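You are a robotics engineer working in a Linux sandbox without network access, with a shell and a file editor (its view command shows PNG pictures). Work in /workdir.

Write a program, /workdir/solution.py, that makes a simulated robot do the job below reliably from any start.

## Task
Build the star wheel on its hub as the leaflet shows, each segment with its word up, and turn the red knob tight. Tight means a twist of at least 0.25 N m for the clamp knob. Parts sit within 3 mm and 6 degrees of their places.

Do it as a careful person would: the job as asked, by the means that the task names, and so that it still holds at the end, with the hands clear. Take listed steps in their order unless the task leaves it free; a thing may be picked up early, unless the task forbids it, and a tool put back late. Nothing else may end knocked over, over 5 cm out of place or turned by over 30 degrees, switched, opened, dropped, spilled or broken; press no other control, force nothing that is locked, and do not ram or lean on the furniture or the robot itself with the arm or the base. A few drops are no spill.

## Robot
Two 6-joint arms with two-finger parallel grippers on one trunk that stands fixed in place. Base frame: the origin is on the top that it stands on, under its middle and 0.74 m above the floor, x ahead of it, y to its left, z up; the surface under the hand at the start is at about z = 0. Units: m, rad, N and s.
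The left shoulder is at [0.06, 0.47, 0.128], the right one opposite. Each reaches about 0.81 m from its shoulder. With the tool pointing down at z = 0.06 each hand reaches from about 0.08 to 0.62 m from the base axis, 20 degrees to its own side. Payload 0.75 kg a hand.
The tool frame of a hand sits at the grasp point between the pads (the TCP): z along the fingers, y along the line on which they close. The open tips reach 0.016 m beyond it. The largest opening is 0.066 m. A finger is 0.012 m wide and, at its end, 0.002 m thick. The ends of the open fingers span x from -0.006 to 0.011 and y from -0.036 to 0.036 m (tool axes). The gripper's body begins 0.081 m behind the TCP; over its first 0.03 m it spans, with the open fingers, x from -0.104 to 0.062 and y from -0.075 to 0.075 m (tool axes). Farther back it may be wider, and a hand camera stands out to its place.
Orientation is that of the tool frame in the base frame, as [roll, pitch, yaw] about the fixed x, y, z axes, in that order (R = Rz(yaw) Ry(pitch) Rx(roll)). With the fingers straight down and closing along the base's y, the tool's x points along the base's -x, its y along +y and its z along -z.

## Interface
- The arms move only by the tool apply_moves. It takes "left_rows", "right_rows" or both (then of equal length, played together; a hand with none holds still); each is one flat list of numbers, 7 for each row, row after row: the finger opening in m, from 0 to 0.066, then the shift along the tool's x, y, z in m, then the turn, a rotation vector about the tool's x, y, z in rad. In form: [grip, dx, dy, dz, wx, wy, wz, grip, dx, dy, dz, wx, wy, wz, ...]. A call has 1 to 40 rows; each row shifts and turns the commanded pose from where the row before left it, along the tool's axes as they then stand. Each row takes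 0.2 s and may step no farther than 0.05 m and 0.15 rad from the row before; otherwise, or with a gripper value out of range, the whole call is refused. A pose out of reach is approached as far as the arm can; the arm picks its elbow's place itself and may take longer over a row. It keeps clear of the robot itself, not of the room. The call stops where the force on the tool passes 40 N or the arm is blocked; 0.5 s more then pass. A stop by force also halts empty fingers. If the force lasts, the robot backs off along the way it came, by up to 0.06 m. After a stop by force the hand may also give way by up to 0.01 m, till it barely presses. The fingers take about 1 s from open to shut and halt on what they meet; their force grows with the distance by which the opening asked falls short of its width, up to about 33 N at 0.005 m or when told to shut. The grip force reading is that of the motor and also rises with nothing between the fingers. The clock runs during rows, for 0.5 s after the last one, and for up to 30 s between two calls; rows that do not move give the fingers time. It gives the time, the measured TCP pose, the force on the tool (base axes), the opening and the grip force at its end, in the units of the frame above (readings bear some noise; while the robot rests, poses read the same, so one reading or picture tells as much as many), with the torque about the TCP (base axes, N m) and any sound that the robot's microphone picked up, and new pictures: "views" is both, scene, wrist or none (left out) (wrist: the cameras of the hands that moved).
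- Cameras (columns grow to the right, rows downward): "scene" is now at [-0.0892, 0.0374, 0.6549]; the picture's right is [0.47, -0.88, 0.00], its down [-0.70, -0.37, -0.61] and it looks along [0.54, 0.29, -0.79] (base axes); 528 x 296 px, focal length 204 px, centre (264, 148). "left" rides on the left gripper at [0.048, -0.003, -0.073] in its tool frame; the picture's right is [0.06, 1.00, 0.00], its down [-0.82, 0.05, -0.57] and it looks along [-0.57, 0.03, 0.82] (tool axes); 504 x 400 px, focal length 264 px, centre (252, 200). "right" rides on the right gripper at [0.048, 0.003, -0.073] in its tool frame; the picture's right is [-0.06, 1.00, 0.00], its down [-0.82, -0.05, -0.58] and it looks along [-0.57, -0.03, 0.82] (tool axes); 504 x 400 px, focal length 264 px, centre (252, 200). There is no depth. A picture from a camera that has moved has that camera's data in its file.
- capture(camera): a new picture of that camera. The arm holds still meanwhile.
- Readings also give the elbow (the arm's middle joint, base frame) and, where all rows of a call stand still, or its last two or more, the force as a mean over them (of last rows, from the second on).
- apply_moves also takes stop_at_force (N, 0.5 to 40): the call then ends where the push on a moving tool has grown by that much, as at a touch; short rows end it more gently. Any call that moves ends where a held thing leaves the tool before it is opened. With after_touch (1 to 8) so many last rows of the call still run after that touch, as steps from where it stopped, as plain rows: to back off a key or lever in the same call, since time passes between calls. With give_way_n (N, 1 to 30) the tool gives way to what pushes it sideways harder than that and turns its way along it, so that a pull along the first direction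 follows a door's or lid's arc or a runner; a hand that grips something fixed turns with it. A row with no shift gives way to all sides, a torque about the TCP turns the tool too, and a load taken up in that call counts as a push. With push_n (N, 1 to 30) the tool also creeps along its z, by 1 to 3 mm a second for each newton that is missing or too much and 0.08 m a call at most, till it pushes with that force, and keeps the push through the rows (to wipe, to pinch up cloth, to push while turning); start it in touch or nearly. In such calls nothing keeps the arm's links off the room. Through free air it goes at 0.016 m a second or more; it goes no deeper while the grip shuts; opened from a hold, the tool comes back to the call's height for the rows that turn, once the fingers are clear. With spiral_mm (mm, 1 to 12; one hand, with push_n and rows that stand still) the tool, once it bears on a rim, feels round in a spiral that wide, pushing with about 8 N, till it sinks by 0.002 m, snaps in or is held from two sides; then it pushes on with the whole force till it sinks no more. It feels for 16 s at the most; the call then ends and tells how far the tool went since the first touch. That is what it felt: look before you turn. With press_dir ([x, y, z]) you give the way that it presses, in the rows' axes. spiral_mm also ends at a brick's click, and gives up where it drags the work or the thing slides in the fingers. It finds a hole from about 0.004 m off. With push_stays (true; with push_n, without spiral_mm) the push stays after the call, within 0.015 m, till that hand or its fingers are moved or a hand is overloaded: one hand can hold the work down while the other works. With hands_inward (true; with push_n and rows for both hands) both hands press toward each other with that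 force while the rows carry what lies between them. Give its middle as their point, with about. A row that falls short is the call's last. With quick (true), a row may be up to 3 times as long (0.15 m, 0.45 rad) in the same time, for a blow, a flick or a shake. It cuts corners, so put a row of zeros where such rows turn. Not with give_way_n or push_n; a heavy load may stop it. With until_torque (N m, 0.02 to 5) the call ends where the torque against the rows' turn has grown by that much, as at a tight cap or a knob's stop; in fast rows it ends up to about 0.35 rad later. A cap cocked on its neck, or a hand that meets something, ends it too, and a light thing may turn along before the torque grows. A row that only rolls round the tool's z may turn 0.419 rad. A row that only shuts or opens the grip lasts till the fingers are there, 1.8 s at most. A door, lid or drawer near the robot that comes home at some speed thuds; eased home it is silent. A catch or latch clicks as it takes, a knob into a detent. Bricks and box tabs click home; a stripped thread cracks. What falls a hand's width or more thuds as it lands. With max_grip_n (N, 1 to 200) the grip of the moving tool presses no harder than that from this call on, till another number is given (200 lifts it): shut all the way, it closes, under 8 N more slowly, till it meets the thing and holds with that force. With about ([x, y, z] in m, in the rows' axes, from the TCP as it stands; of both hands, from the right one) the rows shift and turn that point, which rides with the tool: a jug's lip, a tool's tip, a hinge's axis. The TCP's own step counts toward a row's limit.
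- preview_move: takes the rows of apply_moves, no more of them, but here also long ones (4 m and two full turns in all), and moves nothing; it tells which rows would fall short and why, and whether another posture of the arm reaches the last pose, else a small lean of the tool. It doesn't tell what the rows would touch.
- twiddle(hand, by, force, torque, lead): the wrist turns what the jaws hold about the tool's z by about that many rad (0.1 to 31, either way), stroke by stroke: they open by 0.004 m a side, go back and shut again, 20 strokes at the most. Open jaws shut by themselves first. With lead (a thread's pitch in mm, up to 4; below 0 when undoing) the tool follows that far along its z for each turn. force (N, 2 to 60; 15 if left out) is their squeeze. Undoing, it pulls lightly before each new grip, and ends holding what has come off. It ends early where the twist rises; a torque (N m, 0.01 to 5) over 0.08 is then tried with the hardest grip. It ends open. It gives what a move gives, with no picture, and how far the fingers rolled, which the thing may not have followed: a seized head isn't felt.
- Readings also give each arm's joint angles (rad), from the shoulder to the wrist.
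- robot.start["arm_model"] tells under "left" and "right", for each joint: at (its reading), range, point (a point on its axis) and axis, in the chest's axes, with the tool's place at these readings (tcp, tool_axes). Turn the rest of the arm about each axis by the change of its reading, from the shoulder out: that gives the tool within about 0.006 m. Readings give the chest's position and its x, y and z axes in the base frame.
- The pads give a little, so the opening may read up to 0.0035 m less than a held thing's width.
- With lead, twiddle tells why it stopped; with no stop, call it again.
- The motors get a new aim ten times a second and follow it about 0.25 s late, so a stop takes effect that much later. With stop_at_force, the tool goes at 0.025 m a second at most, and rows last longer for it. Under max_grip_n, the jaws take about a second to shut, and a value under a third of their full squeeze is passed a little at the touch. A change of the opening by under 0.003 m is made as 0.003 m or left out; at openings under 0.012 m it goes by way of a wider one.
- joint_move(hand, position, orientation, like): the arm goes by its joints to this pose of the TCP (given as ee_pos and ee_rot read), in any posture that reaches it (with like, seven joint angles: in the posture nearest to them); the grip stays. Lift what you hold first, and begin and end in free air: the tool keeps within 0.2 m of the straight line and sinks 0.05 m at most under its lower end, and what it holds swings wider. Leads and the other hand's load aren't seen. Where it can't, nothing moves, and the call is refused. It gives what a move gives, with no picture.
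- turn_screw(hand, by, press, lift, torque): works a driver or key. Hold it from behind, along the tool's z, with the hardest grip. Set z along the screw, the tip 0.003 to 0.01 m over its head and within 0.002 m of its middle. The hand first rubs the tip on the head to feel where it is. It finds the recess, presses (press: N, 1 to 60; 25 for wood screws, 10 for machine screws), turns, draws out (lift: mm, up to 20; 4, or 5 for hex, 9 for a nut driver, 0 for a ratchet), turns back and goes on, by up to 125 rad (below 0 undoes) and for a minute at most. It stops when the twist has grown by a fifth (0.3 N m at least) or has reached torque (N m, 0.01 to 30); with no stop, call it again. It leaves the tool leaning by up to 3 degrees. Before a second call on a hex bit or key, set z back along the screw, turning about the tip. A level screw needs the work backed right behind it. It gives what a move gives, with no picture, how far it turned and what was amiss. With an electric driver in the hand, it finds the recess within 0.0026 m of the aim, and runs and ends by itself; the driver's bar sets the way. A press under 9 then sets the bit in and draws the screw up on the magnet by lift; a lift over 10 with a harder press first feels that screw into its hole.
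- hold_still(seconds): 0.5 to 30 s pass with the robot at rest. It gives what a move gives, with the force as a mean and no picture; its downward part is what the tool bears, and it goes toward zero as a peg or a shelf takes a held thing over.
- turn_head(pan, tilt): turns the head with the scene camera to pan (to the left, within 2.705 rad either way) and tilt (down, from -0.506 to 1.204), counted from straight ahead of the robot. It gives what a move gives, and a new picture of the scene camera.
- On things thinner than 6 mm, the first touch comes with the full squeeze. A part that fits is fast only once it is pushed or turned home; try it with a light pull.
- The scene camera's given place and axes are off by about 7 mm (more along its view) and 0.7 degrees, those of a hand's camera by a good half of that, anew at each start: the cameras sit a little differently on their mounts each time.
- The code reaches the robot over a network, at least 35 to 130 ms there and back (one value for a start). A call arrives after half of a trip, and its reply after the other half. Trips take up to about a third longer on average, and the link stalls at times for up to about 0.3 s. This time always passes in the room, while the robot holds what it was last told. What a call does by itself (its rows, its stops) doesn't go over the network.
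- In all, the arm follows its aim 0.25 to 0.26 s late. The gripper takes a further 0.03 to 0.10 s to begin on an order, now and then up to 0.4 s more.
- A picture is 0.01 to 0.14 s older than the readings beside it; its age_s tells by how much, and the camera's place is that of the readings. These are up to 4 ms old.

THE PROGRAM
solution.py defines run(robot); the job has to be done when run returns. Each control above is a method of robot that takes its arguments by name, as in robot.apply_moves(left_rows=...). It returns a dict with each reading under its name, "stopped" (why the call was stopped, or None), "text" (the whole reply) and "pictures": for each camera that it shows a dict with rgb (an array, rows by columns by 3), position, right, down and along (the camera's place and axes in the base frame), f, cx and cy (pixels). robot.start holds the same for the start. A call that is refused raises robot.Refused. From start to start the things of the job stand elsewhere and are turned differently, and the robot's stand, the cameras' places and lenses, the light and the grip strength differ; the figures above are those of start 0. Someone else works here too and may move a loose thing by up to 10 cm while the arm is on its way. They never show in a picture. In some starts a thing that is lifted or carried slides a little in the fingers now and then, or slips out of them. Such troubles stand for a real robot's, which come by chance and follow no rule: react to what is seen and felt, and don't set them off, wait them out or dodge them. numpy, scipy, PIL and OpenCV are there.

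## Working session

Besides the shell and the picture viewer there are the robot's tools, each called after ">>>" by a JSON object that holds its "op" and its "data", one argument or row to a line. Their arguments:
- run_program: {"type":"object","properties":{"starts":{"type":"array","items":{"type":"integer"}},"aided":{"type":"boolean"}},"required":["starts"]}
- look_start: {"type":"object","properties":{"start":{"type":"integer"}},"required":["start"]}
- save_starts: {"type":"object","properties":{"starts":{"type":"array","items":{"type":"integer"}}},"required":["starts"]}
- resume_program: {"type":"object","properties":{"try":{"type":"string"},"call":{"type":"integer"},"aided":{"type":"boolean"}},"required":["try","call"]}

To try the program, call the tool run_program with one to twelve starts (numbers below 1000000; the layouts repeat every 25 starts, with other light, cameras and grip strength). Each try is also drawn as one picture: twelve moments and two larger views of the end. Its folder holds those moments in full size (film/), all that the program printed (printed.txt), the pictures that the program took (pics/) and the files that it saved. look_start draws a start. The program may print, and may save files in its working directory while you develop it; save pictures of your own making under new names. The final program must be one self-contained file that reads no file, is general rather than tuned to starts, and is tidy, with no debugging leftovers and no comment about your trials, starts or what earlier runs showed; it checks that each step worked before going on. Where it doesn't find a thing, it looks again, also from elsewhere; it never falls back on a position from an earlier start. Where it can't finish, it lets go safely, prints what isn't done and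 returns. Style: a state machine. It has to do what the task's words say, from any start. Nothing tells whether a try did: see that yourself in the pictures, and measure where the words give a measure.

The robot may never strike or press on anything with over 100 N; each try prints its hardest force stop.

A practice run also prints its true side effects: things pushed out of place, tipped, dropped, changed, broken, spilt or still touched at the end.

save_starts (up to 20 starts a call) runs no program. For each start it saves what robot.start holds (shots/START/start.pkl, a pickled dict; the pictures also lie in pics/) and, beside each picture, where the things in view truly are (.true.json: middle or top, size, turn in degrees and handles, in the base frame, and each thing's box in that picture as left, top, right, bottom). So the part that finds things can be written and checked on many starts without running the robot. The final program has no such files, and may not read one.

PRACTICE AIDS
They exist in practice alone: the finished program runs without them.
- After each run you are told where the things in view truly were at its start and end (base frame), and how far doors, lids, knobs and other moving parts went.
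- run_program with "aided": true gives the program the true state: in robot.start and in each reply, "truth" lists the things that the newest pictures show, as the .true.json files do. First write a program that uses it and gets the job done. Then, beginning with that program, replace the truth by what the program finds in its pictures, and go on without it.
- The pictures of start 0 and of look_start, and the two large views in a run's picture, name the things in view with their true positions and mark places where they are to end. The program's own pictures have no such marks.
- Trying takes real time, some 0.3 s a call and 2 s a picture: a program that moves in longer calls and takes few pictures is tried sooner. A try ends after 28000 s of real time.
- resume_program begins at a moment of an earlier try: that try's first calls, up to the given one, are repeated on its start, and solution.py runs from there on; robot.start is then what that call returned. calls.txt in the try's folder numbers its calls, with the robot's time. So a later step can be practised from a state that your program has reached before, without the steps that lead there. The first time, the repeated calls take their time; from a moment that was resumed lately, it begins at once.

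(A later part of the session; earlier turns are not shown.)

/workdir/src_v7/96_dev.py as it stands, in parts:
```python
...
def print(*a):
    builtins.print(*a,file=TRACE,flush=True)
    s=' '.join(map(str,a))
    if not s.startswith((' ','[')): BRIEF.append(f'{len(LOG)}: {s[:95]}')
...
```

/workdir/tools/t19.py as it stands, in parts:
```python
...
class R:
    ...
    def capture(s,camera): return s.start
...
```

```bash
cd /workdir && cat src/80_job.py
```

```text
# ---------------------------------------------------------------- the job

State = enum.Enum("State", "PREPARE CHOOSE SEARCH INSPECT CALIBRATE REACH GRASP DRAG PARK INSERT VERIFY "
                           "SCREW TIGHTEN FINISH RECOVER GIVE_UP DONE")
REST = np.array([0.0, -0.55, 1.45, 0.0, 1.9, 0.0])
FALLEN_HEIGHT = 0.155
TIGHT, ENOUGH = 0.4, 0.32
NAMES = {"hub": "hub", "green": "green segment", "spacer": "spacer", "white": "white segment", "knob": "knob"}


class Job:
    """The state machine.  Each state has a method of its name, which returns the next state."""
    MOST_STEPS, MOST_TROUBLES, MOST_SEARCHES = 300, 25, 8

    def __init__(self, robot):
        self.robot, self.survey, self.room = robot, Survey(), Room()
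        self.arm, self.bench = Arm(robot, self.survey), Bench(self.survey)
        self.scene, self.hand = Scene(self.arm, self.bench, self.room), Hand(self.arm, self.bench, self.room)
        self.planner = Planner(self.hand)
        self.views = self.searches = self.troubles = 0
        self.calibrated, self.tight, self.twist = False, False, 0.0
        self.empty_spots, self.suspects, self.free_twists = [], [], []
        self.move = self.next_place = self.origin = self.released = self.knob = None

    def run(self):
        state = State.PREPARE
        for step in itertools.count():
            if state is State.DONE:
                return
            if step > self.MOST_STEPS or self.troubles > self.MOST_TROUBLES:
                state = State.GIVE_UP
            try:
                state = getattr(self, state.name.lower())()
            except Exception as trouble:
                print(f"{state.name}: {trouble}")
                self.troubles += 1
                state = State.RECOVER

    def prepare(self):
        """Takes both arms out of the scene camera's way and finds the furniture."""
        if self.robot.start["right_ee_pos"][1] > -0.35:
            self.robot.joint_move(hand="right", position=[0.3, -0.47, 0.25], orientation=[PI, 0.0, PI])
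        self.robot.turn_head(pan=0.5, tilt=0.92)
        self.scene.find_furniture(self.scene.look())
        self.hand.travel(REST)
        self.scene.find_furniture(self.scene.look())
        return State.CHOOSE

    def choose(self):
        bench, planner = self.bench, self.planner
        kind = bench.next_kind()
        if self.room.wall is None:
            return State.PREPARE
        if any(not thing.measured for thing in bench.things):
            return State.PARK if self.hand.kind else State.INSPECT
        if not self.missing():
            self.searches, self.hand.headroom, self.suspects, self.empty_spots = 0, 0.0, [], []
        elif self.searches < self.MOST_SEARCHES:
            return State.SEARCH
        if self.hand.kind:
            due = self.hand.kind == kind and self.next_place is None and bench.hub
            return State.INSERT if due and planner.slot_for_load() is not None else State.PARK
        self.hand.headroom = 0.0
        if bench.hub is None:
            return State.GIVE_UP
        if not self.calibrated:
            return State.CALIBRATE
        if self.released:
            return State.VERIFY
        if kind is None:
            return State.FINISH if self.tight else State.SCREW
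        self.move = planner.next_move(kind)
        return State.REACH if self.move.thing else State.GIVE_UP

    # ------------------------------------------------------------ finding things

    def missing(self):
        lacking = {kind: self.bench.count_missing(kind) - (kind == self.hand.kind) for kind in NEEDED}
        if self.released:
            lacking[self.released[0]] -= 1
        return {kind: count for kind, count in lacking.items() if count > 0}

    def search(self):
        """Looks for missing things: by the scene camera, and by turns from above with the hand camera."""
        self.searches += 1
        if self.searches % 4 == 0:
            self.empty_spots.clear()
        self.hand.rise(SAFE_HEIGHT)
        self.hand.travel(REST)
        if self.note_spots(self.scene.look()):
            return State.CHOOSE
        if self.hand.kind:
            return State.PARK
        for turn, bearing in itertools.product((0, 2.4, -2.4), (-0.2, -0.7, -1.2)):
            tool = hand_pose((*(SHOULDER[:2] + polar(0.3, bearing)), 0.22), bearing + turn, 0.15)
            if self.hand.fits(tool, 0.022):
                self.hand.go(tool)
                if self.note_spots(self.arm.look()):
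                    break
        return State.CHOOSE

    def note_spots(self, view):
        known = len(self.bench.things)
        kinds = ["hub"] if self.bench.seated and "hub" in self.missing() else list(self.missing())
        for kind, xy in self.scene.spots(view, kinds, self.suspects):
            ruled_out = any(kind == other and length(xy - spot) < 0.025 for other, spot in self.empty_spots)
            if kind in self.missing() and not ruled_out:
                self.bench.add_spot(kind, xy)
        return len(self.bench.things) > known

    def study(self, thing, slanting=False):
        """Measures a thing and those round it, each time from another side, which also calibrates the arm."""
        self.views += 1
        yaw = heading(self.bench.centre(thing) - SHOULDER) + (-1, 0, 1)[self.views % 3] * (1.9 if slanting else 1.3)
        like = hand_pose((0, 0, 0), yaw, 0.25 * (self.views % 2) * (not slanting))
        aims = Hand.SLANTING_AIMS if slanting else Hand.AIMS if thing.measured else Hand.ROUGH_AIMS
        found, view = self.hand.look_at(thing, like, aims)
        for other in self.bench.things:
            if other is not thing:
                self.bench.observe(view, other, self.hand.carried(self.arm.tool))
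        return found, view

    def inspect(self):
        """Measures a thing that is known only roughly, upright or not, or forgets it if it isn't there."""
        bench = self.bench
        thing = min((thing for thing in bench.things if not thing.measured),
                    key=lambda thing: (thing.kind != "green", -bench.centre(thing)[1]))
        xy, views = bench.centre(thing)[:2], []
        try:
            while not thing.measured and len(views) < 5:
                views.append(self.study(thing, slanting=len(views) >= 2)[1])
            if not thing.measured and len(bench.members(thing)) == 1:
                for view in views:
                    view.camera = self.survey.tool(view.joints) @ self.survey.mount()
                T = Finder(thing.kind, views[1:], bench.bodies(thing)).locate(xy)
                if T is not None:
                    bench.set_place(thing, T)
                    for view in views:
                        bench.read_word(view, thing)
        finally:
            if not thing.measured or bench.is_double(thing):
                bench.things.remove(thing)
                self.empty_spots.append((thing.kind, xy))
        if thing in bench.things:
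            bench.recognise(thing)
            if bench.hub and bench.slot_of(thing) is not None:
                self.released = (thing.kind, bench.slot_of(thing))
                bench.things.remove(thing)
        return State.CHOOSE

    def calibrate(self):
        """Looks at the hub from more sides, till the hand camera's seat is known well."""
        for count in range(8):
            if count >= 3 and np.diag(self.survey.covariance)[12:15].max() < 0.0008 ** 2:
                break
            if self.study(self.bench.hub)[0] is False:
                return self.lose(self.bench.hub)
        self.hand.travel(REST)
        self.scene.align(self.scene.look())
        self.calibrated = True
        return State.CHOOSE

    def lose(self, *things):
        for thing in things:
            print(f"The {NAMES[thing.kind]} is no longer where it was.")
            self.suspects.append((thing.kind, self.bench.centre(thing)[:2]))
            self.hand.headroom = max(self.hand.headroom, heights_of(thing.kind, self.bench.place(thing)).max() + 0.03)
            self.bench.lose(thing)
        self.hand.rise(SAFE_HEIGHT)
        return State.CHOOSE

    def suspect_fall(self, kind, xy):
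        """A part may lie anywhere round a point now, also on top of the hub."""
        self.suspects += [(kind, xy)] + [(kind, self.bench.centre(hub)[:2]) for hub in self.bench.of_kind("hub")]
        self.hand.headroom = FALLEN_HEIGHT

    # ------------------------------------------------------------ carrying things

    def reach(self):
        """Brings the fingers just above a thing, and measures it anew on the way."""
        (_, thing, grip, _), arm, bench, hand = self.move, self.arm, self.bench, self.hand
        thing.tried.append(grip)
        arm.grip, planned = OPEN, bench.place(thing)
        if hand.look_at(thing, grip.on(planned))[0] is False:
            return self.lose(thing)
        vanished = [other for other in self.scene.vanished() if not other.overlooked]
        if vanished:
            return self.lose(*vanished)
        T = bench.place(thing)
        if abs(T[2, 2] - planned[2, 2]) > 0.1 or not self.planner.can_take_where_it_is(thing, grip, 0.002):
            return State.CHOOSE
        above = min(heights_of(thing.kind, T).max() - apply(grip.on(T), finger_points(grip.opening))[:, 2].min(), 0.04)
        arm.grip = grip.opening
        hovers = [grip.on(T, above + back) for back in (0.028, 0.04, 0.01)]
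        hand.go(max(hovers, key=lambda tool: hand.fits(tool, 0.003)))
        hand.shift(grip.on(T, above + 0.006), 0.008)
        if bench.observe(arm.look(), thing, least=0.1) is False:
            return self.lose(thing)
        if length(to_step(inverse(grip.on(T)) @ grip.on(bench.place(thing))) / (1, 1, 1, 50, 50, 50)) > 0.005:
            hand.rise(SAFE_HEIGHT)
            return State.CHOOSE
        arm.settle(grip.on(bench.place(thing), above + 0.004), within=0.001)
        return State.GRASP if grip.width else State.DRAG

    def grasp(self):
        (_, thing, grip, place), arm, hand = self.move, self.arm, self.hand
        tool = grip.on(self.bench.place(thing))
        if hand.shift(tool, 0.004, stop_at_force=15):
            raise Trouble("the fingers met something on their way down")
        arm.settle(tool, within=0.0012, tries=3)
        hand.take(thing.kind, grip)
        self.next_place, self.origin = place, self.bench.place(thing) if thing.askew is None else place
        self.bench.things.remove(thing)
        stop = hand.lift(next((dz for dz in (0.045, 0.07, 0.095) if hand.fits(moved(arm.tool, dz=dz), 0.007)), 0.045))
        if stop:
            raise Trouble(f"lifting ended early: {stop}")
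        hand.check_load(arm.look())
        return State.CHOOSE

    def drag(self):
        """Slides a thing to where the hand can take it."""
        (_, thing, grip, place), arm, hand = self.move, self.arm, self.hand
        hand.shift(grip.on(self.bench.place(thing)), 0.002, stop_at_force=10)
        thing.askew, thing.measured, thing.fetched = None, False, True
        self.bench.renew(thing, upright_under(thing.kind, place))
        stop = hand.shift(arm.tool, bearing=8) or hand.shift(grip.on(place), 0.008, bearing=8)
        arm.relax()
        if stop or hand.lift(0.045):
            raise Trouble("dragging was stopped")
        return State.CHOOSE

    def park(self):
        """Puts down what the hand holds, where it can be taken better.  If it can't be set down upright, it is
        set down leaning that way, and looked at again."""
        hand, kind = self.hand, self.hand.kind
        near = self.origin if self.next_place is None else self.next_place
        place, tool = self.planner.place_for_load(near, self.scene.strange_places(hand.carried(self.arm.tool)))
        upright, xy = disorder(kind, place) < 0.02, middle(kind, place)[:2]
        hand.go(moved(tool, dz=0.04))
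        hand.check_load(self.arm.look())
        tool = over(kind, hand.load, tool, xy)
        hand.shift(moved(tool, dz=0.006), 0.008, stop_at_force=12)
        hand.shift(tool, 0.003, stop_at_force=8)
        hand.release(hand.grip.opening if upright else OPEN)
        self.next_place = None
        thing = self.bench.add(kind, place) if upright else self.bench.add_spot(kind, xy)
        thing.measured, thing.fetched = upright, True
        hand.lift(0.05)
        return State.CHOOSE

    # ------------------------------------------------------------ putting parts on the hub

    def insert(self):
        bench, hand, kind = self.bench, self.hand, self.hand.kind
        fitting = Fitting(hand, self.planner.slot_for_load())
        found, view = hand.look_at(bench.hub, fitting.tool(0.1))
        hand.check_load(view)
        if found is False:
            return self.lose(bench.hub)
        fitting.slot = self.planner.slot_for_load()
        if fitting.slot is None:
            return State.PARK
        hand.go(fitting.tool(ENTRY[kind] + HOVER))
        for offset in Fitting.OFFSETS:
            hand.shift(fitting.tool(ENTRY[kind] + 0.006), 0.008)
            view = self.arm.look()
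            hand.check_load(view)
            if bench.observe(view, bench.hub, hand.carried(self.arm.tool), least=0.1) is False:
                return self.lose(bench.hub)
            if not fitting.is_near():
                hand.rise(SAFE_HEIGHT)
                return State.CHOOSE
            self.released = (kind, fitting.slot)
            if fitting.enter(offset):
                fitting.slide_down()
                hand.release(min(OPEN, self.arm.width + SLACK[kind]))
                hand.rise(SAFE_HEIGHT)
                return State.VERIFY
        self.next_place = self.origin
        raise Trouble(f"the {NAMES[kind]} doesn't go onto the hub")

    def verify(self):
        """Checks that the part that was let go sits in its place, and presses it down if it hangs on the pins."""
        bench, (kind, slot) = self.bench, self.released
        self.arm.grip = OPEN
        bench.renew(bench.hub)
        part = [(kind, slot_pose(slot, RELEASE[kind]))]
        for turn in (0, 0.8, -0.8):
            bench.seated.append(self.released)
            try:
                found, view = self.hand.look_at(bench.hub, pose(rot_z(turn)) @ self.arm.tool, also=part)
            finally:
                bench.seated.pop()
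            if not (found or bench.observe(view, bench.hub)):
                continue
            seen = bench.height_on_hub(view, kind, KNOB_TURNS if kind == "knob" else [slot])
            if seen and (kind == "knob" or seen[0] < SEAT[kind] + 0.002):
                bench.seated.append(self.released)
                self.released = None
                return State.CHOOSE
            if seen:
                self.troubles += 1
                Fitting(self.hand, slot).press_home(kind, seen[0])
                return State.CHOOSE
        vanished = self.scene.vanished() if found is False else []
        if vanished:
            return self.lose(*vanished)
        print(f"The {NAMES[kind]} isn't on the hub.")
        self.suspect_fall(kind, bench.centre(bench.hub)[:2])
        self.troubles += 1
        self.released = None
        return State.CHOOSE

    # ------------------------------------------------------------ the knob

    def measure_knob(self):
        """The knob's height and slot on the thread; None if the hub or the knob isn't seen."""
        knob = [("knob", slot_pose(0, KNOB_START))]
        for turn in (0, 0.8, -0.8):
            yaw = heading(self.bench.centre(self.bench.hub) - SHOULDER) + turn
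            self.bench.renew(self.bench.hub)
            found, view = self.hand.look_at(self.bench.hub, hand_pose((0, 0, 0), yaw), also=knob)
            seen = found and self.bench.height_on_hub(view, "knob", KNOB_TURNS)
            if seen:
                return seen
        if not found:
            self.lose(self.bench.hub)
        else:
            self.bench.seated.pop()
            self.suspect_fall("knob", self.bench.centre(self.bench.hub)[:2])
        return None

    def screw(self):
        """Turns the knob down its thread, stroke by stroke, till the twist rises."""
        seen = self.measure_knob()
        if seen is None:
            return State.CHOOSE
        self.knob = KnobTurner(self.hand, *seen)
        self.knob.approach()
        for _ in range(int((seen[0] - SEAT["knob"]) / THREAD_PITCH * 1.5) + 3):
            self.knob.grasp()
            stopped = self.knob.stroke()
            twist = None if stopped else self.arm.twist()
            if stopped or twist > self.friction() + 0.2:
                return State.TIGHTEN
            self.free_twists.append(twist)
        raise Trouble("the knob doesn't get tight")

    def friction(self):
        """What the wrist's own friction adds to the twist."""
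        return float(np.clip(np.median(self.free_twists), 0, 0.2)) if self.free_twists else 0.08

    def tighten(self):
        """Bears down, so that the hub stays put on the mat, and turns on in small steps."""
        self.knob.grasp()
        twists = []
        for _ in range(30):
            self.arm.roll(0.04)
            twists.append(self.arm.twist() - self.friction())
            if twists[-1] > TIGHT or (len(twists) > 5 and min(twists[-5:]) > ENOUGH):
                self.tight, self.twist = True, twists[-1]
                break
        self.knob.let_go()
        self.hand.rise(SAFE_HEIGHT + 0.01)
        self.troubles += not self.tight
        return State.CHOOSE

    def finish(self):
        """Checks that the knob is down on the wheel, and takes the hand away."""
        seen = self.measure_knob()
        if seen is None:
            return State.CHOOSE
        if seen[0] > SEAT["knob"] + 0.002:
            self.tight = False
            raise Trouble("the knob isn't down on the wheel")
        self.hand.travel(REST)
        print(f"The star wheel is built and its knob is tight ({self.twist:.2f} N m).")
        return State.DONE

    # ------------------------------------------------------------ when things go wrong

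    def recover(self):
        """Finds out whether the hand still holds its part, and takes it up into the open."""
        arm, hand = self.arm, self.hand
        if "out of reach" in arm.reply["text"]:
            self.room.guard = min(self.room.guard + 0.005, 0.02)
        arm.read(self.robot.hold_still(seconds=1.0))
        arm.relax()
        if hand.holds():
            self.released = None
        elif arm.grip == 0:
            if hand.kind:
                self.suspect_fall(hand.kind, middle(hand.kind, arm.tool @ hand.load)[:2])
            self.next_place = None
            hand.release(min(OPEN, max(arm.width + 0.01, 0.03)))
        hand.rise(max(SAFE_HEIGHT, hand.headroom))
        if hand.kind is None:
            arm.set_grip(OPEN)
        return State.CHOOSE

    def give_up(self):
        """Puts down what is held, takes the hand away and tells what isn't done."""
        steps = [self.park] * self.hand.holds() + [self.hand.put_down_here, lambda: self.hand.rise(SAFE_HEIGHT),
                                                   lambda: self.hand.travel(REST)]
        for step in steps if self.room.wall is not None else ():
            try:
                step()
            except Exception as trouble:
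                print(f"GIVE_UP: {trouble}")
        for kind in SEAT:
            if self.bench.count_seated(kind) < NEEDED[kind]:
                print(f"Not done: {NEEDED[kind] - self.bench.count_seated(kind)} x {NAMES[kind]} not on the hub.")
        if not self.tight:
            print("Not done: the knob isn't tight.")
        return State.DONE


def run(robot):
    Job(robot).run()
```

```bash
cd /workdir && ls runs/035_start6019 && cat runs/035_start6019/printed.txt && tail -80 runs/035_start6019/calls.txt | cut -c1-260
```

```text
calls.txt
film
film.png
pics
printed.txt
solution.py
The hub is no longer where it was.
GRASP: lifting ended early: stopped in row 5 (left hand): the held thing left the tool; the commanded pose is now the measured one
SCREW: the hand met something
The star wheel is built and its knob is tight (0.43 N m).
510 631.4 s apply_moves
511 632.2 s apply_moves
512 633.0 s apply_moves
513 633.7 s apply_moves
514 634.9 s apply_moves
515 635.8 s apply_moves
516 636.8 s apply_moves
517 645.5 s apply_moves
518 646.3 s apply_moves
519 647.1 s apply_moves
520 647.8 s apply_moves
521 648.6 s apply_moves
522 649.5 s apply_moves
523 658.1 s apply_moves
524 658.9 s apply_moves
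525 659.6 s apply_moves
526 660.4 s apply_moves
527 661.2 s apply_moves
528 661.9 s apply_moves
529 663.4 s apply_moves
530 664.4 s apply_moves
531 672.7 s apply_moves
532 673.5 s apply_moves
533 674.2 s apply_moves
534 675.0 s apply_moves
535 675.8 s apply_moves
536 676.9 s apply_moves
537 685.5 s apply_moves
538 686.2 s apply_moves
539 687.0 s apply_moves
540 688.2 s apply_moves
541 689.1 s apply_moves
542 690.1 s apply_moves
543 698.9 s apply_moves
544 699.6 s apply_moves
545 700.4 s apply_moves
546 701.1 s apply_moves
547 701.9 s apply_moves
548 702.8 s apply_moves
549 711.6 s apply_moves
550 712.4 s apply_moves
551 713.5 s apply_moves
552 714.5 s apply_moves
553 715.4 s apply_moves
554 723.8 s apply_moves
555 724.6 s apply_moves
556 725.3 s apply_moves
557 726.1 s apply_moves
558 726.9 s apply_moves
559 727.8 s apply_moves
560 736.4 s apply_moves
561 737.1 s apply_moves
562 738.1 s apply_moves
563 739.1 s apply_moves
564 743.0 s apply_moves
565 743.8 s apply_moves
566 744.7 s apply_moves
567 748.7 s apply_moves
568 749.4 s apply_moves
569 750.4 s apply_moves
570 751.1 s apply_moves
571 751.9 s apply_moves
572 752.7 s apply_moves
573 753.8 s apply_moves
574 754.8 s apply_moves
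575 755.8 s apply_moves
576 756.5 s apply_moves
577 757.3 s apply_moves
578 758.0 s apply_moves
579 758.8 s apply_moves
580 759.5 s apply_moves
581 760.3 s apply_moves
582 761.1 s apply_moves
583 761.8 s apply_moves
584 762.6 s apply_moves
585 763.5 s apply_moves
586 765.1 s apply_moves
587 770.9 s apply_moves
588 771.0 s capture
589 773.9 s apply_moves
```

```bash
cd /workdir && cat src/50_arm.py src/70_hand.py
```

```text
# ---------------------------------------------------------------- moving the arm

class Trouble(Exception):
    """A step didn't go as planned."""


def read_pose(reply, side="left"):
    return pose(Rotation.from_euler("xyz", reply[side + "_ee_rot"]).as_matrix(), reply[side + "_ee_pos"])


def rows_between(poses, grip):
    return [float(x) for a, b in zip(poses, poses[1:]) for x in (grip, *to_step(inverse(a) @ b))]


class Arm:
    """The left arm.  Its joints trail their command by a dead band, so the command leads them by as much."""
    DEAD_BAND = np.array([0.0055, 0.0115, 0.007, 0.0025, 0.0025, 0.006])
    STIFFNESS = np.array([92.0, 200.0, 225.0, 50.0, 83.0, 22.0])
    ROW_SHIFT, ROW_TURN, ROW_JOINT_TURN = 0.044, 0.135, 0.14

    def __init__(self, robot, survey):
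        self.robot, self.survey, self.grip = robot, survey, OPEN
        self.bias = np.array([0, -0.008, -0.003, 0, 0, 0])
        self.read(robot.start)
        self.command = self.q.copy()

    def read(self, reply):
        self.reply, self.width, self.force = reply, reply["left_width"], np.array(reply["left_force"])
        q, T = np.delete(reply["left_joint angles"], 2), read_pose(reply)
        F, weight = forward(q), np.repeat([6.0, 1.0], 3)
        miss = np.r_[T[:3, 3] - F[:3, 3], rot_vector(T[:3, :3] @ F[:3, :3].T)] * weight
        J = jacobian(q, F[:3, 3]) * weight[:, None]
        self.q = q + np.linalg.solve(J.T @ J + np.eye(6), J.T @ miss)

    @property
    def tool(self):
        return self.survey.tool(self.q)

    def play(self, commands, pace=1.0, **options):
        """Plays joint commands as rows.  Returns why the arm stopped short, or None."""
        steps = [self.command]
        for q in commands:
            turn = q - steps[-1]
            sizes = np.array([jacobian(p, forward(p)[:3, 3]) @ turn for p in np.linspace(steps[-1], q, 5)])
            rows = max(length(sizes[:, :3]).max() / self.ROW_SHIFT, length(sizes[:, 3:]).max() / self.ROW_TURN,
                       np.abs(turn).max() / self.ROW_JOINT_TURN)
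            steps += list(np.linspace(steps[-1], q, int(rows / pace) + 2)[1:])
        for first in range(0, len(steps) - 1, 40):
            chunk = steps[first:first + 41]
            self.read(self.robot.apply_moves(left_rows=rows_between([forward(q) for q in chunk], self.grip), **options))
            self.command = chunk[-1]
            stop = self.reply["stopped"] or ("out of reach" if "out of reach" in self.reply["text"] else None)
            if stop:
                self.command = self.q.copy()
                return stop
        return None

    def follow(self, path, pace=1.0, bearing=0.0, **options):
        """Takes the joints along a path, the fingertips bearing down with so many newtons."""
        commands, last, lead = [], self.q, np.clip(self.command - self.q - self.bias, -self.DEAD_BAND, self.DEAD_BAND)
        for q in path:
            lead = np.clip(lead + 5 * (q - last), -self.DEAD_BAND, self.DEAD_BAND)
            commands.append(q + self.bias + lead + bearing * self.per_newton(q, PINCH))
            last = q
        stop = self.play(commands, pace, **options)
        if not stop and not bearing:
            self.bias = np.clip(self.bias + 0.6 * (last - self.q), -0.035, 0.035)
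        return stop

    def nudge(self, change, **options):
        """Moves the joints a little, first taking up the dead band of those that turn round."""
        way = np.sign(change) * np.clip(np.abs(change) / 0.001, 0, 1)
        slack = np.maximum(0.7 * self.DEAD_BAND - np.sign(change) * (self.command - self.q - self.bias), 0)
        return self.play([self.command + change + way * slack], **options)

    def miss(self, target, point):
        """The shift of a point of the tool, and the turn, that are lacking to a true pose."""
        T = self.tool
        return np.r_[apply(target, point) - apply(T, point), rot_vector(target[:3, :3] @ T[:3, :3].T)]

    def correction(self, miss, point):
        """Joint changes that make up for a miss, sparing the joints with much friction."""
        weight = 1 / np.array([0.0002, 0.0002, 0.0006, 0.006, 0.006, 0.003])
        J = jacobian(self.q, apply(forward(self.q), point)) * weight[:, None]
        against = np.linalg.solve(J, miss * weight) * (self.command - self.q - self.bias) < 0
        cost = np.where(against, self.DEAD_BAND / 0.004, 0.3) / 0.004
        return np.linalg.solve(J.T @ J + np.diag(cost ** 2), J.T @ (miss * weight))

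    def settle(self, target, point=PINCH, within=0.0006, tries=8):
        for _ in range(tries):
            miss = self.miss(target, point)
            if length(miss / (1, 1, 2, 25, 25, 15)) < within:
                return True
            if self.nudge(self.correction(miss, point)):
                raise Trouble("the hand met something")
        return False

    def per_newton(self, q, point):
        """How far the command has to lead the joints for each newton with which a point presses down."""
        return -jacobian(q, apply(forward(q), point))[2] / self.STIFFNESS

    def press(self, force, point):
        """Bears straight down on what the fingers touch."""
        per_newton = self.per_newton(self.q, point)
        command, lacking = self.q + self.bias, 0.8 * force
        for _ in range(4):
            command = command + per_newton * lacking
            if self.play([(self.command + command) / 2, command]):
                raise Trouble("pressing down was stopped")
            lacking = np.clip(force - self.force[2], -8, 8)
            if abs(lacking) < 3.5:
                break

    def relax(self):
        self.play([self.q + self.bias])

    def roll(self, angle, **options):
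        """Turns the hand about its own axis, clockwise as seen from behind."""
        return self.play([self.command - np.eye(6)[5] * angle], **options)

    def twist(self):
        """The torque that resists a clockwise roll, as a mean of a few readings."""
        torques = []
        for _ in range(3):
            torques.append(-read_pose(self.reply)[:3, 2] @ self.reply["left_ft_torque"])
            self.play([self.command])
        return np.mean(torques)

    def set_grip(self, opening, **options):
        self.grip = opening
        self.play([self.command], **options)

    def look(self):
        view = View(self.robot.capture(camera="left")["pictures"]["left"])
        view.joints, view.camera = self.q, self.tool @ self.survey.mount()
        self.mask_fingers(view)
        return view

    def mask_fingers(self, view):
        corners = np.array([(0.0086, 0, 0.016), (-0.0005, 0, 0.016), (-0.0243, 0.0062, -0.0535),
                            (0.0212, 0.0195, -0.0372)]) + (0, self.width / 2, 0)
        for side in (1, -1):
            front, back, heel, ridge = view.project(apply(inverse(self.survey.mount()), corners * (1, side, 1)))
            beyond = [heel + (side * 600, 80), ridge + (side * 600, -10)]
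            outline = [np.round([front, back, heel + 0.2 * (heel - back), *beyond, ridge]).astype(np.int32)]
            cv2.fillPoly(view.free, outline, 0)
            cv2.polylines(view.free, outline, True, 0, 7)


# ---------------------------------------------------------------- going places, looking and holding

class Hand:
    """The left hand in the room, with what it holds.  Looking for a fallen part, it stays above headroom.
    An aim is the place in the hand camera's picture at which a thing is to show, and its cost."""
    AIMS = ((0, -0.47, 0.0), (0, -0.3, 0.05), (0.5, -0.47, 0.15), (-0.5, -0.47, 0.15), (0, 0.1, 0.2), (0, 0.4, 0.3))
    ROUGH_AIMS, SLANTING_AIMS = AIMS[1::3], AIMS[4:5]
    TURNS, PITCHES = (0, 0.4, -0.4, 0.9, -0.9, 1.6, -1.6, 2.4, -2.4), (0, 0.25, -0.25, 0.5, -0.5, -0.8)
    FARTHER = (0, 0.035, 0.07, 0.11)

    def __init__(self, arm, bench, room):
        self.arm, self.bench, self.room, self.survey = arm, bench, room, arm.survey
        self.kind = self.load = self.grip = None
        self.headroom = 0.0

    def holds(self):
        return self.kind is not None and self.arm.grip == 0 and abs(self.arm.width - self.grip.width) < 0.007

    def take(self, kind, grip):
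        self.arm.set_grip(0.0)
        if abs(self.arm.width - grip.width) > 0.005:
            raise Trouble("the fingers didn't close on the part")
        self.kind, self.grip, self.load = kind, grip, inverse(grip.tool)
        if kind == "spacer" and self.load[2, 2] > 0:
            self.load = flipped(kind, self.load)

    def release(self, opening):
        self.kind = None
        self.arm.set_grip(opening)

    def put_down_here(self):
        """Lowers what the hand still holds till it touches, and lets go."""
        if self.holds():
            height = heights_of(self.kind, self.arm.tool @ self.load).min()
            self.shift(moved(self.arm.tool, dz=-height), 0.004, stop_at_force=10)
        self.release(min(OPEN, self.arm.width + 0.012))

    def check_load(self, view):
        """The jaws' opening tells whether the part is still held, and the picture how it sits."""
        if not self.holds():
            raise Trouble("the part is no longer in the hand")
        if self.kind != "hub":
            self.measure_load(view)

    def carried(self, T):
        return [] if self.kind is None else [(self.kind, T @ self.load)]

    def gap(self, q, bodies=None, opening=None, floor=True, loaded=True):
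        bodies = self.bench.bodies() if bodies is None else bodies
        load = apply(self.load, body_points(self.kind)) if self.kind and loaded else None
        return self.room.clearance(q + self.survey.joint_errors(q), opening or self.arm.width, bodies, load, floor)

    def fits(self, T, margin, **options):
        q = self.survey.joints(T)
        return q is not None and self.gap(q, **options) > margin

    def straight(self, start, goal, step=0.015):
        """Joint angles along a straight move of the tool; None if some are out of reach."""
        turn, shift = rot_vector(start[:3, :3].T @ goal[:3, :3]), goal[:3, 3] - start[:3, 3]
        n = int(max(length(shift) / step, length(turn) / 0.1)) + 1
        path = [self.survey.joints(pose(start[:3, :3] @ rot_matrix(t * turn), start[:3, 3] + t * shift))
                for t in np.arange(1, n + 1) / n]
        return None if any(q is None for q in path) else path

    def shift(self, goal, step=0.015, **options):
        """A straight move.  Returns why it stopped short, or None."""
        path = self.straight(self.arm.tool, goal, step)
        if path is None:
            raise Trouble("a place is out of reach")
        return self.arm.follow(path, **options)

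    def detours(self, q):
        """Ways out into the open from the joint angles q."""
        T = self.survey.tool(q)
        lifted = [self.survey.joints(moved(T, dz=dz)) for dz in (0.1, 0.05, 0.02) if T[2, 3] + dz < 0.25]
        lifted = [p for p in lifted if p is not None][:2]
        home = np.array([np.clip(q[0], 0.3, 0.9), -0.15, 1.75, 0, 1.55, q[5]])
        return [[q], [q, home], [q] + lifted[:1] + [home]] + [[q, p] for p in lifted]

    def tip_height(self, q):
        return apply(self.survey.tool(q), PINCH)[2]

    def route(self, goal):
        """A way that keeps clear of what is known, and that doesn't dip down on what may have been moved."""
        start, bodies = self.arm.q, self.bench.bodies()
        ends = [self.gap(q, bodies) - 0.003 for q in (start, goal)]
        lowest = min(self.tip_height(start), self.tip_height(goal), max(SAFE_HEIGHT, self.headroom)) - 0.01
        routes = [np.array(a + b[::-1]) for a in self.detours(start) for b in self.detours(goal) if ends[1] > -0.003]
        routes.sort(key=lambda route: length(np.diff(route, axis=0) * (2, 2, 2, 1, 1, 0.5)).sum())
        for wanted, route in itertools.product((0.02, 0.008), routes):
            steps = np.vstack([line(a, b, int(np.abs((b - a) * (2, 2, 2, 1, 1, 0.7)).max() / 0.06) + 1)
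                               for a, b in zip(route, route[1:])])[1:]
            margins = np.min([end + 1.5 * wanted * np.abs(steps - q).max(1) for end, q in zip(ends, (start, goal))], 0)
            if all(self.tip_height(q) > lowest and self.gap(q, bodies) > min(margin, wanted)
                   for q, margin in zip(steps, margins)):
                return list(route[1:])
        return None

    def lift(self, dz):
        """Goes straight up, by as much of dz as the arm has room for.  Returns why it stopped short, or None."""
        alone = {"bodies": [], "floor": False, "loaded": False}
        least = min(self.gap(self.arm.q, **alone), 0) - 0.003
        goals = (moved(self.arm.tool, dz=share * dz) for share in (1, 0.7, 0.45, 0.25) if dz > 0)
        goal = next((T for T in goals if self.straight(self.arm.tool, T) and self.fits(T, least, **alone)), None)
        return None if goal is None else self.shift(goal, 0.011)

    def rise(self, height):
        self.lift(height - self.tip_height(self.arm.q))

    def go(self, T):
        self.travel(self.survey.joints(T))

    def travel(self, goal):
        route = None if goal is None else self.route(goal)
        if route is None:
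            raise Trouble("no free way to a place")
        stop = self.arm.follow(route + [goal], 0.7 if self.kind else 1.0)
        if stop:
            raise Trouble(f"a move ended early: {stop}")

    def viewpoint(self, thing, like, aims, also):
        """A tool pose, turned much like the given one, from which the hand camera sees a thing well, and also some
        bodies that are given in its frame.  If its place is known only roughly, it leaves room round it."""
        view, mount, bench = View(self.arm.robot.start["pictures"]["left"]), self.survey.mount(), self.bench
        self.arm.mask_fingers(view)
        T, others, members = bench.place(thing), bench.bodies(thing), bench.members(thing)
        kind, place = next((body for body in also if body[0] == "knob"), members[0])
        target, nearest = middle(kind, T @ place), 0.11 + 0.055 * (not thing.measured) + EXTENT[kind]
        choices = sorted(itertools.product(self.TURNS, self.PITCHES, self.FARTHER, aims),
                         key=lambda c: 0.5 * abs(c[0]) + abs(c[1]) + 4 * c[2] + c[3][2])
        best = (np.inf, None)
        for turn, pitch, farther, (u, v, cost) in choices:
            cost += 0.5 * abs(turn) + abs(pitch) + 4 * farther
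            if cost > best[0] - 0.1:
                break
            R = rot_z(turn) @ like[:3, :3] @ rot_y(pitch)
            sight = mount[:3, :3] @ (u, v, 1) / length((u, v, 1))
            tool = pose(R, target - R @ (mount[:3, 3] + sight * (nearest + farther)))
            if apply(tool, PINCH)[2] > self.headroom and self.fits(tool, 0.022):
                view.camera, hiding = tool @ mount, others + self.carried(tool)
                cost += sum(3 * (1 - bench.visible_share(view, group, T, hiding)) for group in (members, also) if group)
                best = min(best, (cost, tool), key=lambda choice: choice[0])
        if best[1] is None:
            raise Trouble("no place to look from")
        return best[1]

    def look_at(self, thing, like, aims=AIMS, also=()):
        """Goes to look at a thing, and measures it.  Returns whether it was found, and the picture."""
        self.go(self.viewpoint(thing, like, aims, list(also)))
        view = self.arm.look()
        return self.bench.observe(view, thing, self.carried(self.arm.tool)), view

    def measure_load(self, view):
        """Measures how the held part sits between the fingers, in which it may have slid."""
        mount, members, pinch = self.survey.mount(), [(self.kind, IDENTITY)], pose(p=PINCH)
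        doubt = adjoint(inverse(self.load) @ pinch)
        doubt = doubt @ spread((0.002, 0.001, 0.002), (0.04, 0.06, 0.03)) @ doubt.T
        best = view.fit(members, inverse(mount) @ self.load, doubt)
        for slide in np.random.default_rng(0).normal(size=(40, 6)) * (0.003, 0, 0.003, 0.1, 0.25, 0.08):
            if best.share > 0.85:
                break
            guess = inverse(mount) @ pinch @ from_step(slide) @ inverse(pinch) @ self.load
            fit = view.fit(members, view.fit(members, guess, 25 * doubt, reach=16).T, doubt)
            if fit.hits * fit.share > 1.2 * best.hits * best.share:
                best = fit
        if best.share >= 0.6:
            self.load = mount @ best.T
```

```bash
cd /workdir && grep -n -B14 -A8 hold_still runs/035_start6019/calls.txt | cut -c1-200 | tail -60; ls runs/035_start6019/pics | tail -30; cat src/95_debug.py src/96_dev.py; cat tools/common.py
```

```text
112-112 147.3 s apply_moves
113-113 147.4 s capture
114-114 147.5 s capture
115-115 149.0 s apply_moves
116-116 150.2 s apply_moves
117-117 150.2 s capture
118-118 151.0 s apply_moves
119-119 151.8 s apply_moves
120-120 152.6 s apply_moves
121-121 153.3 s apply_moves
122-122 154.9 s apply_moves
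123-123 155.7 s apply_moves
124-124 156.9 s apply_moves
125-125 158.6 s apply_moves
126:126 160.2 s hold_still
127-127 160.9 s apply_moves
128-128 162.1 s apply_moves
129-129 163.3 s apply_moves
130-130 167.5 s apply_moves
131-131 167.6 s capture
132-132 171.5 s apply_moves
133-133 171.6 s capture
134-134 178.9 s apply_moves
--
434-434 507.3 s capture
435-435 512.2 s apply_moves
436-436 513.0 s apply_moves
437-437 513.8 s apply_moves
438-438 515.7 s apply_moves
439-439 516.8 s apply_moves
440-440 517.5 s apply_moves
441-441 518.3 s apply_moves
442-442 519.0 s apply_moves
443-443 519.8 s apply_moves
444-444 520.6 s apply_moves
445-445 521.3 s apply_moves
446-446 522.1 s apply_moves
447-447 523.1 s apply_moves
448:448 524.6 s hold_still
449-449 525.4 s apply_moves
450-450 526.8 s apply_moves
451-451 527.7 s apply_moves
452-452 532.3 s apply_moves
453-453 532.3 s capture
454-454 537.1 s apply_moves
455-455 537.8 s apply_moves
456-456 539.7 s apply_moves
409_left.json
409_left.png
413_left.json
413_left.png
428_left.json
428_left.png
433_left.json
433_left.png
436_left.json
436_left.png
437_scene.json
437_scene.png
440_left.json
440_left.png
449_left.json
449_left.png
451_left.json
451_left.png
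454_left.json
454_left.png
466_left.json
466_left.png
470_left.json
470_left.png
472_left.json
472_left.png
492_left.json
492_left.png
634_left.json
634_left.png

import pickle, time
np.set_printoptions(precision=4, suppress=True, linewidth=200)
LOG = []
class Logged:
    def __init__(s, robot): s._r = robot; s.start = robot.start; s.Refused = robot.Refused; LOG.append(('start', {}, robot.start))
    def __getattr__(s, name):
        f = getattr(s._r, name)
        def g(**kw):
            r = f(**kw); LOG.append((name, kw, r)); return r
        return g
def kind_of(n):
    for k,v in(('green star','green'),('white star','white'),('spacer','spacer'),('wheel hub','hub'),('clamp','knob')):
        if k in n: return v
def truepose(t):
    k=kind_of(t['name']);y=np.radians(t['yaw']-(0 if k=='knob' else 90));off={'green':.0411,'white':.0411,'spacer':.0306}.get(k,0)
    return flat(t['centre'][0]-off*np.cos(y),t['centre'][1]-off*np.sin(y),y,t['foot_top_z'][0])
def extra(r): return [l for l in r['text'].split('\n') if not l.startswith(('clock','left_','right_','chest','head','left joints allow','right joints allow','taken','stops so'))]
def latest_truth():
    for n,kw,r in LOG[::-1]:
        if r.get('truth'): return [(kind_of(t['name']),t['centre'],t['yaw'],t['tilt']) for t in r['truth'] if kind_of(t['name'])]
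    return []
import builtins, copy
TRACE=open('trace.txt','w');BRIEF=[];FAILS=[];FINDS=[]
def print(*a):
    builtins.print(*a,file=TRACE,flush=True)
    s=' '.join(map(str,a))
    if not s.startswith((' ','[')): BRIEF.append(f'{len(LOG)}: {s[:95]}')
def trace(job):
    for st in State:
        name=st.name.lower()
        if hasattr(job,name):
            def g(f=getattr(job,name),st=st):
                t0=time.process_time();n0=len(LOG)
                try:
                    r=f();return r
                except Exception as e:
                    if not isinstance(e,Trouble):
                        import traceback;print('BUG',traceback.format_exc()[-600:])
                    raise
                finally:
                    if st is not State.CHOOSE or time.process_time()-t0>1.5:
                        x=''
                        if st.name in ('GRASP','DRAG'): x=f'{job.move.thing.kind} askew {None if job.move.thing.askew is None else job.move.thing.askew[2].round(3)} cost {job.move.cost:.2f} fetch {job.move.place is not None} w {job.arm.width} slide {None if job.hand.kind is None else (to_step(job.hand.grip.tool@job.hand.load)*1000).round(0)}'
                        if st in (State.INSPECT,State.SEARCH): x=' '.join((t.kind[0].upper() if t.measured else t.kind[0])+'*'*(t.askew is not None) for t in job.bench.things)
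                        if st is State.CALIBRATE: x=f'{(np.sqrt(np.diag(job.survey.covariance)[12:15])*1000).round(1)} {(job.survey.errors*1000).round(0)} doubt {job.room.doubt}'
                        print(f"[{n0}] t={job.arm.reply['clock']:.0f} cpu={time.process_time()-t0:.1f} {st.name} {x}")
            setattr(job,name,g)
    observe=job.bench.observe
    def watched(view,thing,*a,**k):
        S,B=job.survey,job.bench
        snap=(len(LOG)-1,S.errors.copy(),list(S.places),list(S.sightings),S.covariance.copy(),[dict(vars(t),tried=[]) for t in B.things],list(B.seated),B.things.index(thing),view.joints,view.free,a,k)
        r=observe(view,thing,*a,**k)
        if r is False: FAILS.append(snap);print('    observe failed',len(FAILS)-1,len(LOG)-1,thing.kind,snap[5][snap[7]]['measured'])
        return r
    job.bench.observe=watched
    locate=Finder.locate
    def spy(self,xy):
        T=locate(self,xy);FINDS.append((self.kind,[(v.picture_index,v.camera,v.free) for v in self.views],self.bodies,xy,T));return T
    Finder.locate=spy
    look=job.arm.look
    def look2():
        v=look();v.picture_index=len(LOG)-1;return v
    job.arm.look=look2
HEALTH=collections.Counter()
def health(job):
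    def wrap(owner,name,after):
        f=getattr(owner,name)
        def g(*a,**k):
            r=f(*a,**k);after(r,*a,**k);return r
        setattr(owner,name,g)
    def count(key,cond=True):
        if cond: HEALTH[key]+=1;print('    health',key,len(LOG)-1)
    wrap(Fitting,'enter',lambda r,s,o: count('reenter-'+s.kind,not r))
    wrap(Fitting,'press_home',lambda r,s,k,z: count('press'))
    wrap(Scene,'align',lambda r,s,v: (count('unaligned',s.room.doubt>0.01),count('noleaflet',s.room.leaflet is None)))
    wrap(Bench,'recognise',lambda r,s,t: count('overlooked-'+t.kind,t.overlooked))
    wrap(Bench,'height_on_hub',lambda r,s,v,k,sl: (count('unseen-'+k,r is None),print('    seen',k,r)))
    wrap(Finder,'locate',lambda r,s,xy: count('finder-'+s.kind+('' if r is not None else '-none')))
    wrap(Hand,'shift',lambda r,s,*a,**k: count('stop',bool(r) and 'left the tool' not in r))
    wrap(Arm,'twist',lambda r,s: print('    twist',round(r,2),s.force))
    wrap(Arm,'settle',lambda r,s,*a,**k: count('unsettled',not r and 'tries' not in k))
    wrap(Bench,'is_double',lambda r,s,t: count('double',r))
DROP_RATE=0.0
def saboteur(job):
    rng=np.random.default_rng(int(abs(job.robot.start['pictures']['scene']['position'][0])*1e6)%100000+SEED)
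    insert=job.insert;done=set()
    def g():
        hand,arm,bench=job.hand,job.arm,job.bench
        key=len(bench.seated)
        if key not in done and hand.kind in DROP_KINDS:
            done.add(key)
            if rng.random()<DROP_RATE:
                for _ in range(200):
                    a,b=middle(hand.kind,job.origin)[:2],bench.centre(bench.hub)[:2]
                    xy=a+(b-a)*rng.uniform(0,1.0)+rng.normal(size=2)*0.015
                    T=over(hand.kind,hand.load,hand_pose((0,0,0),rng.uniform(-PI,PI),rng.normal()*0.5,rng.normal()*0.25),xy)
                    T=moved(T,dz=rng.uniform(0.05,0.17))
                    if hand.fits(T,0.022) and xy[1]>0.03: break
                hand.go(T);w=arm.width
                print('DROP',hand.kind,middle(hand.kind,T@hand.load).round(3))
                arm.set_grip(min(OPEN,w+0.012));arm.set_grip(0.0)
                raise Trouble('dropped on purpose')
        return insert()
    job.insert=g
    next_move=job.planner.next_move;shifted=set()
    def h(kind):
        key=len(job.bench.seated)
        if key in HUB_AT and key not in shifted:
            shifted.add(key);xy=job.bench.centre(job.bench.hub)[:2]+polar(0.09,rng.uniform(0,7))
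            m=job.planner.fetching_plan(job.bench.hub,shunned=[('hub',flat(*xy,0))]);print('HUB MOVE',key,m.cost,m.thing and m.place[:2,3])
            if m.thing: return m
        return next_move(kind)
    job.planner.next_move=h
HUB_AT=();SEED=11;DROP_KINDS=SEAT
def run(robot):
    robot=Logged(robot);job=Job(robot);saboteur(job);trace(job);health(job)
    try: job.run()
    finally:
        for i,(n,kw,r) in enumerate(LOG):
            e=[l for l in extra(r) if l and n!='start' and 'torque grew' not in l and 'changed by as much' not in l]
            if e: print('  note',i,n,e)
        builtins.print('\n'.join(BRIEF[:4]+BRIEF[4:][-3:]),dict(HEALTH,nofit=len(FAILS),empty=len(job.empty_spots)))
        pickle.dump(LOG,open('log.pkl','wb'))
        pickle.dump(FAILS,open('fails.pkl','wb'));pickle.dump(FINDS,open('finds.pkl','wb'))
        pickle.dump((job.survey.errors,job.survey.places,job.bench.seated),open('state.pkl','wb'))
import glob,pickle,json,sys,time,os
def _load(parts):
    for f in sorted(glob.glob('/workdir/src/*.py')):
        if int(os.path.basename(f)[:2])<=parts: exec(compile(open(f).read(),f,'exec'),globals())
_load(int(os.environ.get('UPTO',89)))
np.set_printoptions(precision=4,suppress=True,linewidth=200)
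def kind_of(n):
    for k,v in(('green star','green'),('white star','white'),('spacer','spacer'),('wheel hub','hub'),('clamp','knob')):
        if k in n: return v
def truepose(t):
    k=kind_of(t['name']);y=np.radians(t['yaw']-(0 if k=='knob' else 90));off={'green':.0411,'white':.0411,'spacer':.0306}.get(k,0)
    return flat(t['centre'][0]-off*np.cos(y),t['centre'][1]-off*np.sin(y),y,t['foot_top_z'][0])
def readT(r): return pose(Rotation.from_euler('xyz',r['left_ee_rot']).as_matrix(),r['left_ee_pos'])
def loadlog(run): return pickle.load(open(sorted(glob.glob(f'/workdir/runs/{run}*'))[0]+'/log.pkl','rb'))
def big(v,z=2): return cv2.resize(v.rgb.astype(np.uint8),None,fx=z,fy=z,interpolation=cv2.INTER_CUBIC)
def dots(o,uv,z=2,col=(255,0,255)):
    for p in uv: cv2.circle(o,tuple(np.round(((p+.5)*z-.5)*8).astype(int)),8,col,-1,cv2.LINE_AA,3)
def tile(ims,n,f='/workdir/view/a.png'):
    h=max(i.shape[0] for i in ims);w=max(i.shape[1] for i in ims)
    ims=[np.pad(i,((0,h-i.shape[0]),(0,w-i.shape[1]),(0,0))) for i in ims]
    while len(ims)%n: ims.append(ims[0]*0)
    cv2.imwrite(f,np.vstack([np.hstack(ims[r*n:r*n+n]) for r in range(len(ims)//n)])[...,::-1])
```

```bash
cd /workdir && cat > solution.py <<'EOF'
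def run(robot):
    print(robot.start["text"])
    r = robot.capture(camera="left")
    print(r["text"])
    print([(t["name"], t["centre"], t["yaw"], t.get("foot_top_z")) for t in r.get("truth", [])])
    r = robot.capture(camera="scene")
EOF
```

```text
(no output)
```

>>> {"op": "resume_program", "data": {
  "try": "035_start6019",
  "call": 445,
  "aided": true
}}

```text
start 6019: the program ran to its end; ended at 521 s after 2 calls; force stops 0; side effects: sw knob is still touched; picture: runs/037_start6019/film.png
truly, at the start (base frame, m): star wheel hub middle [0.377, 0.222, 0.046], turned -90.0 degrees; green star segment middle [0.209, 0.396, 0.007], turned 1.0 degrees; spacer block middle [0.169, 0.156, 0.014], turned 98.0 degrees; white star segment middle [0.144, 0.03, 0.006], turned -103.0 degrees; green star segment middle [0.376, 0.397, 0.007], turned -104.0 degrees; spacer block middle [0.252, 0.129, 0.014], turned 71.0 degrees; white star segment middle [0.31, -0.011, 0.006], turned -69.0 degrees; green star segment middle [0.475, 0.408, 0.007], turned -89.0 degrees; spacer block middle [0.482, 0.283, 0.014], turned 172.0 degrees; white star segment middle [0.442, 0.021, 0.006], turned -97.0 degrees; clamp knob middle [0.474, 0.154, 0.018], turned 3.0 degrees; solenoid coil middle [0.396, -0.268, 0.015], turned -90.0 degrees; valve island leaflet middle [0.666, -0.452, 0.133], turned -90.0 degrees; blue valve middle [0.292, -0.268, 0.013], turned -90.0 degrees; fittings block middle [0.432, -0.698, 0.01], turned -90.0 degrees; pressure gauge middle [0.46, -0.733, 0.039], turned -90.0 degrees
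truly, at the end (base frame, m): star wheel hub middle [0.301, 0.285, 0.046], turned -90.0 degrees; green star segment middle [0.322, 0.25, 0.029], turned 30.0 degrees; white star segment middle [0.26, 0.285, 0.07], turned -89.0 degrees; white star segment middle [0.322, 0.25, 0.07], turned 31.0 degrees; green star segment middle [0.26, 0.285, 0.029], turned -89.0 degrees; white star segment middle [0.321, 0.321, 0.07], turned 151.0 degrees; clamp knob middle [0.301, 0.285, 0.103], turned 61.0 degrees; solenoid coil middle [0.396, -0.268, 0.015], turned -90.0 degrees; valve island leaflet middle [0.666, -0.452, 0.133], turned -90.0 degrees; blue valve middle [0.292, -0.268, 0.013], turned -90.0 degrees; fittings block middle [0.432, -0.698, 0.01], turned -90.0 degrees; pressure gauge middle [0.46, -0.733, 0.039], turned -90.0 degrees; solenoid coil middle [0.396, -0.208, 0.015], turned -90.0 degrees; red valve middle [0.292, -0.208, 0.013], turned -90.0 degrees; star wheel leaflet middle [0.647, 0.212, 0.133], turned -85.0 degrees; solenoid coil middle [0.396, -0.148, 0.015], turned -90.0 degrees
clock: 521.3
left_ee_pos: [0.3013, 0.2772, 0.1069]
left_ee_rot: [-3.079, -0.017, -1.623]
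left_force: [-5.8, 5.3, 29.8]
left_ft_torque: [-0.09, 0.9, 0.03]
left_width: 0.0524
left_grip_force: 1.3
left_joint angles: [0.688, -0.115, 0.0, 2.122, -0.024, 1.073, 2.218]
left_elbow: [0.079, 0.454, 0.433]
right_ee_pos: [0.3943, -0.4692, 0.2019]
right_ee_rot: [3.138, -0.021, -3.133]
right_force: [-0.3, 0.0, -0.3]
right_ft_torque: [0.01, -0.04, 0.0]
right_width: 0.066
right_grip_force: 0.0
right_joint angles: [0.0, -0.065, 0.0, 1.733, 0.003, 1.494, -0.009]
right_elbow: [0.1, -0.4699, 0.4309]
left joints allow a turn about the tool's z of: [5.236, -0.698]
chest position: [-0.0, -0.0001, 0.1278]
chest axes: [[1.0, 0.0, 0.0003], [0.0, 1.0, 0.0003], [-0.0003, -0.0003, 1.0]]
head pan, tilt: [0.499, 0.92]
taken
[('star wheel hub', [0.301, 0.285, 0.046], -90.0, [0.0, 0.092]), ('green star segment', [0.322, 0.25, 0.029], 30.0, [0.022, 0.036]), ('spacer block', [0.316, 0.312, 0.05], 150.0, [0.036, 0.064]), ('white star segment', [0.26, 0.285, 0.07], -89.0, [0.064, 0.076]), ('green star segment', [0.321, 0.321, 0.029], 151.0, [0.022, 0.036]), ('spacer block', [0.317, 0.259, 0.05], 30.0, [0.036, 0.064]), ('white star segment', [0.322, 0.25, 0.07], 31.0, [0.064, 0.076]), ('green star segment', [0.26, 0.285, 0.029], -89.0, [0.022, 0.036]), ('spacer block', [0.271, 0.285, 0.05], -90.0, [0.036, 0.064]), ('white star segment', [0.321, 0.321, 0.07], 151.0, [0.064, 0.076]), ('clamp knob', [0.301, 0.285, 0.103], 61.0, [0.085, 0.121]), ('solenoid coil', [0.396, -0.268, 0.015], -90.0, [0.0, 0.03]), ('valve island leaflet', [0.666, -0.452, 0.133], -90.0, [0.0, 0.265]), ('blue valve', [0.292, -0.268, 0.013], -90.0, [0.0, 0.026]), ('fittings block', [0.432, -0.698, 0.01], -90.0, [0.0, 0.019]), ('pressure gauge', [0.46, -0.733, 0.039], -90.0, [0.008, 0.07])]
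```

```bash
cd /workdir && ls runs/037_start6019/pics && cat > /tmp/v.py <<'EOF'
import cv2,glob,numpy as np
fs=sorted(glob.glob('/workdir/runs/037_start6019/pics/*left.png'))[-1:]+['/workdir/runs/035_start6019/pics/%d_left.png'%n for n in (466,470,472,492)]
print(fs)
ims=[cv2.imread(f) for f in fs]
ims.append(ims[0]*0)
cv2.imwrite('/workdir/view/a.png',np.vstack([np.hstack(ims[:3]),np.hstack(ims[3:6])]))
EOF
python3 /tmp/v.py
```

```text
491_left.json
491_left.png
492_scene.json
492_scene.png
['/workdir/runs/037_start6019/pics/491_left.png', '/workdir/runs/035_start6019/pics/466_left.png', '/workdir/runs/035_start6019/pics/470_left.png', '/workdir/runs/035_start6019/pics/472_left.png', '/workdir/runs/035_start6019/pics/492_left.png']
```

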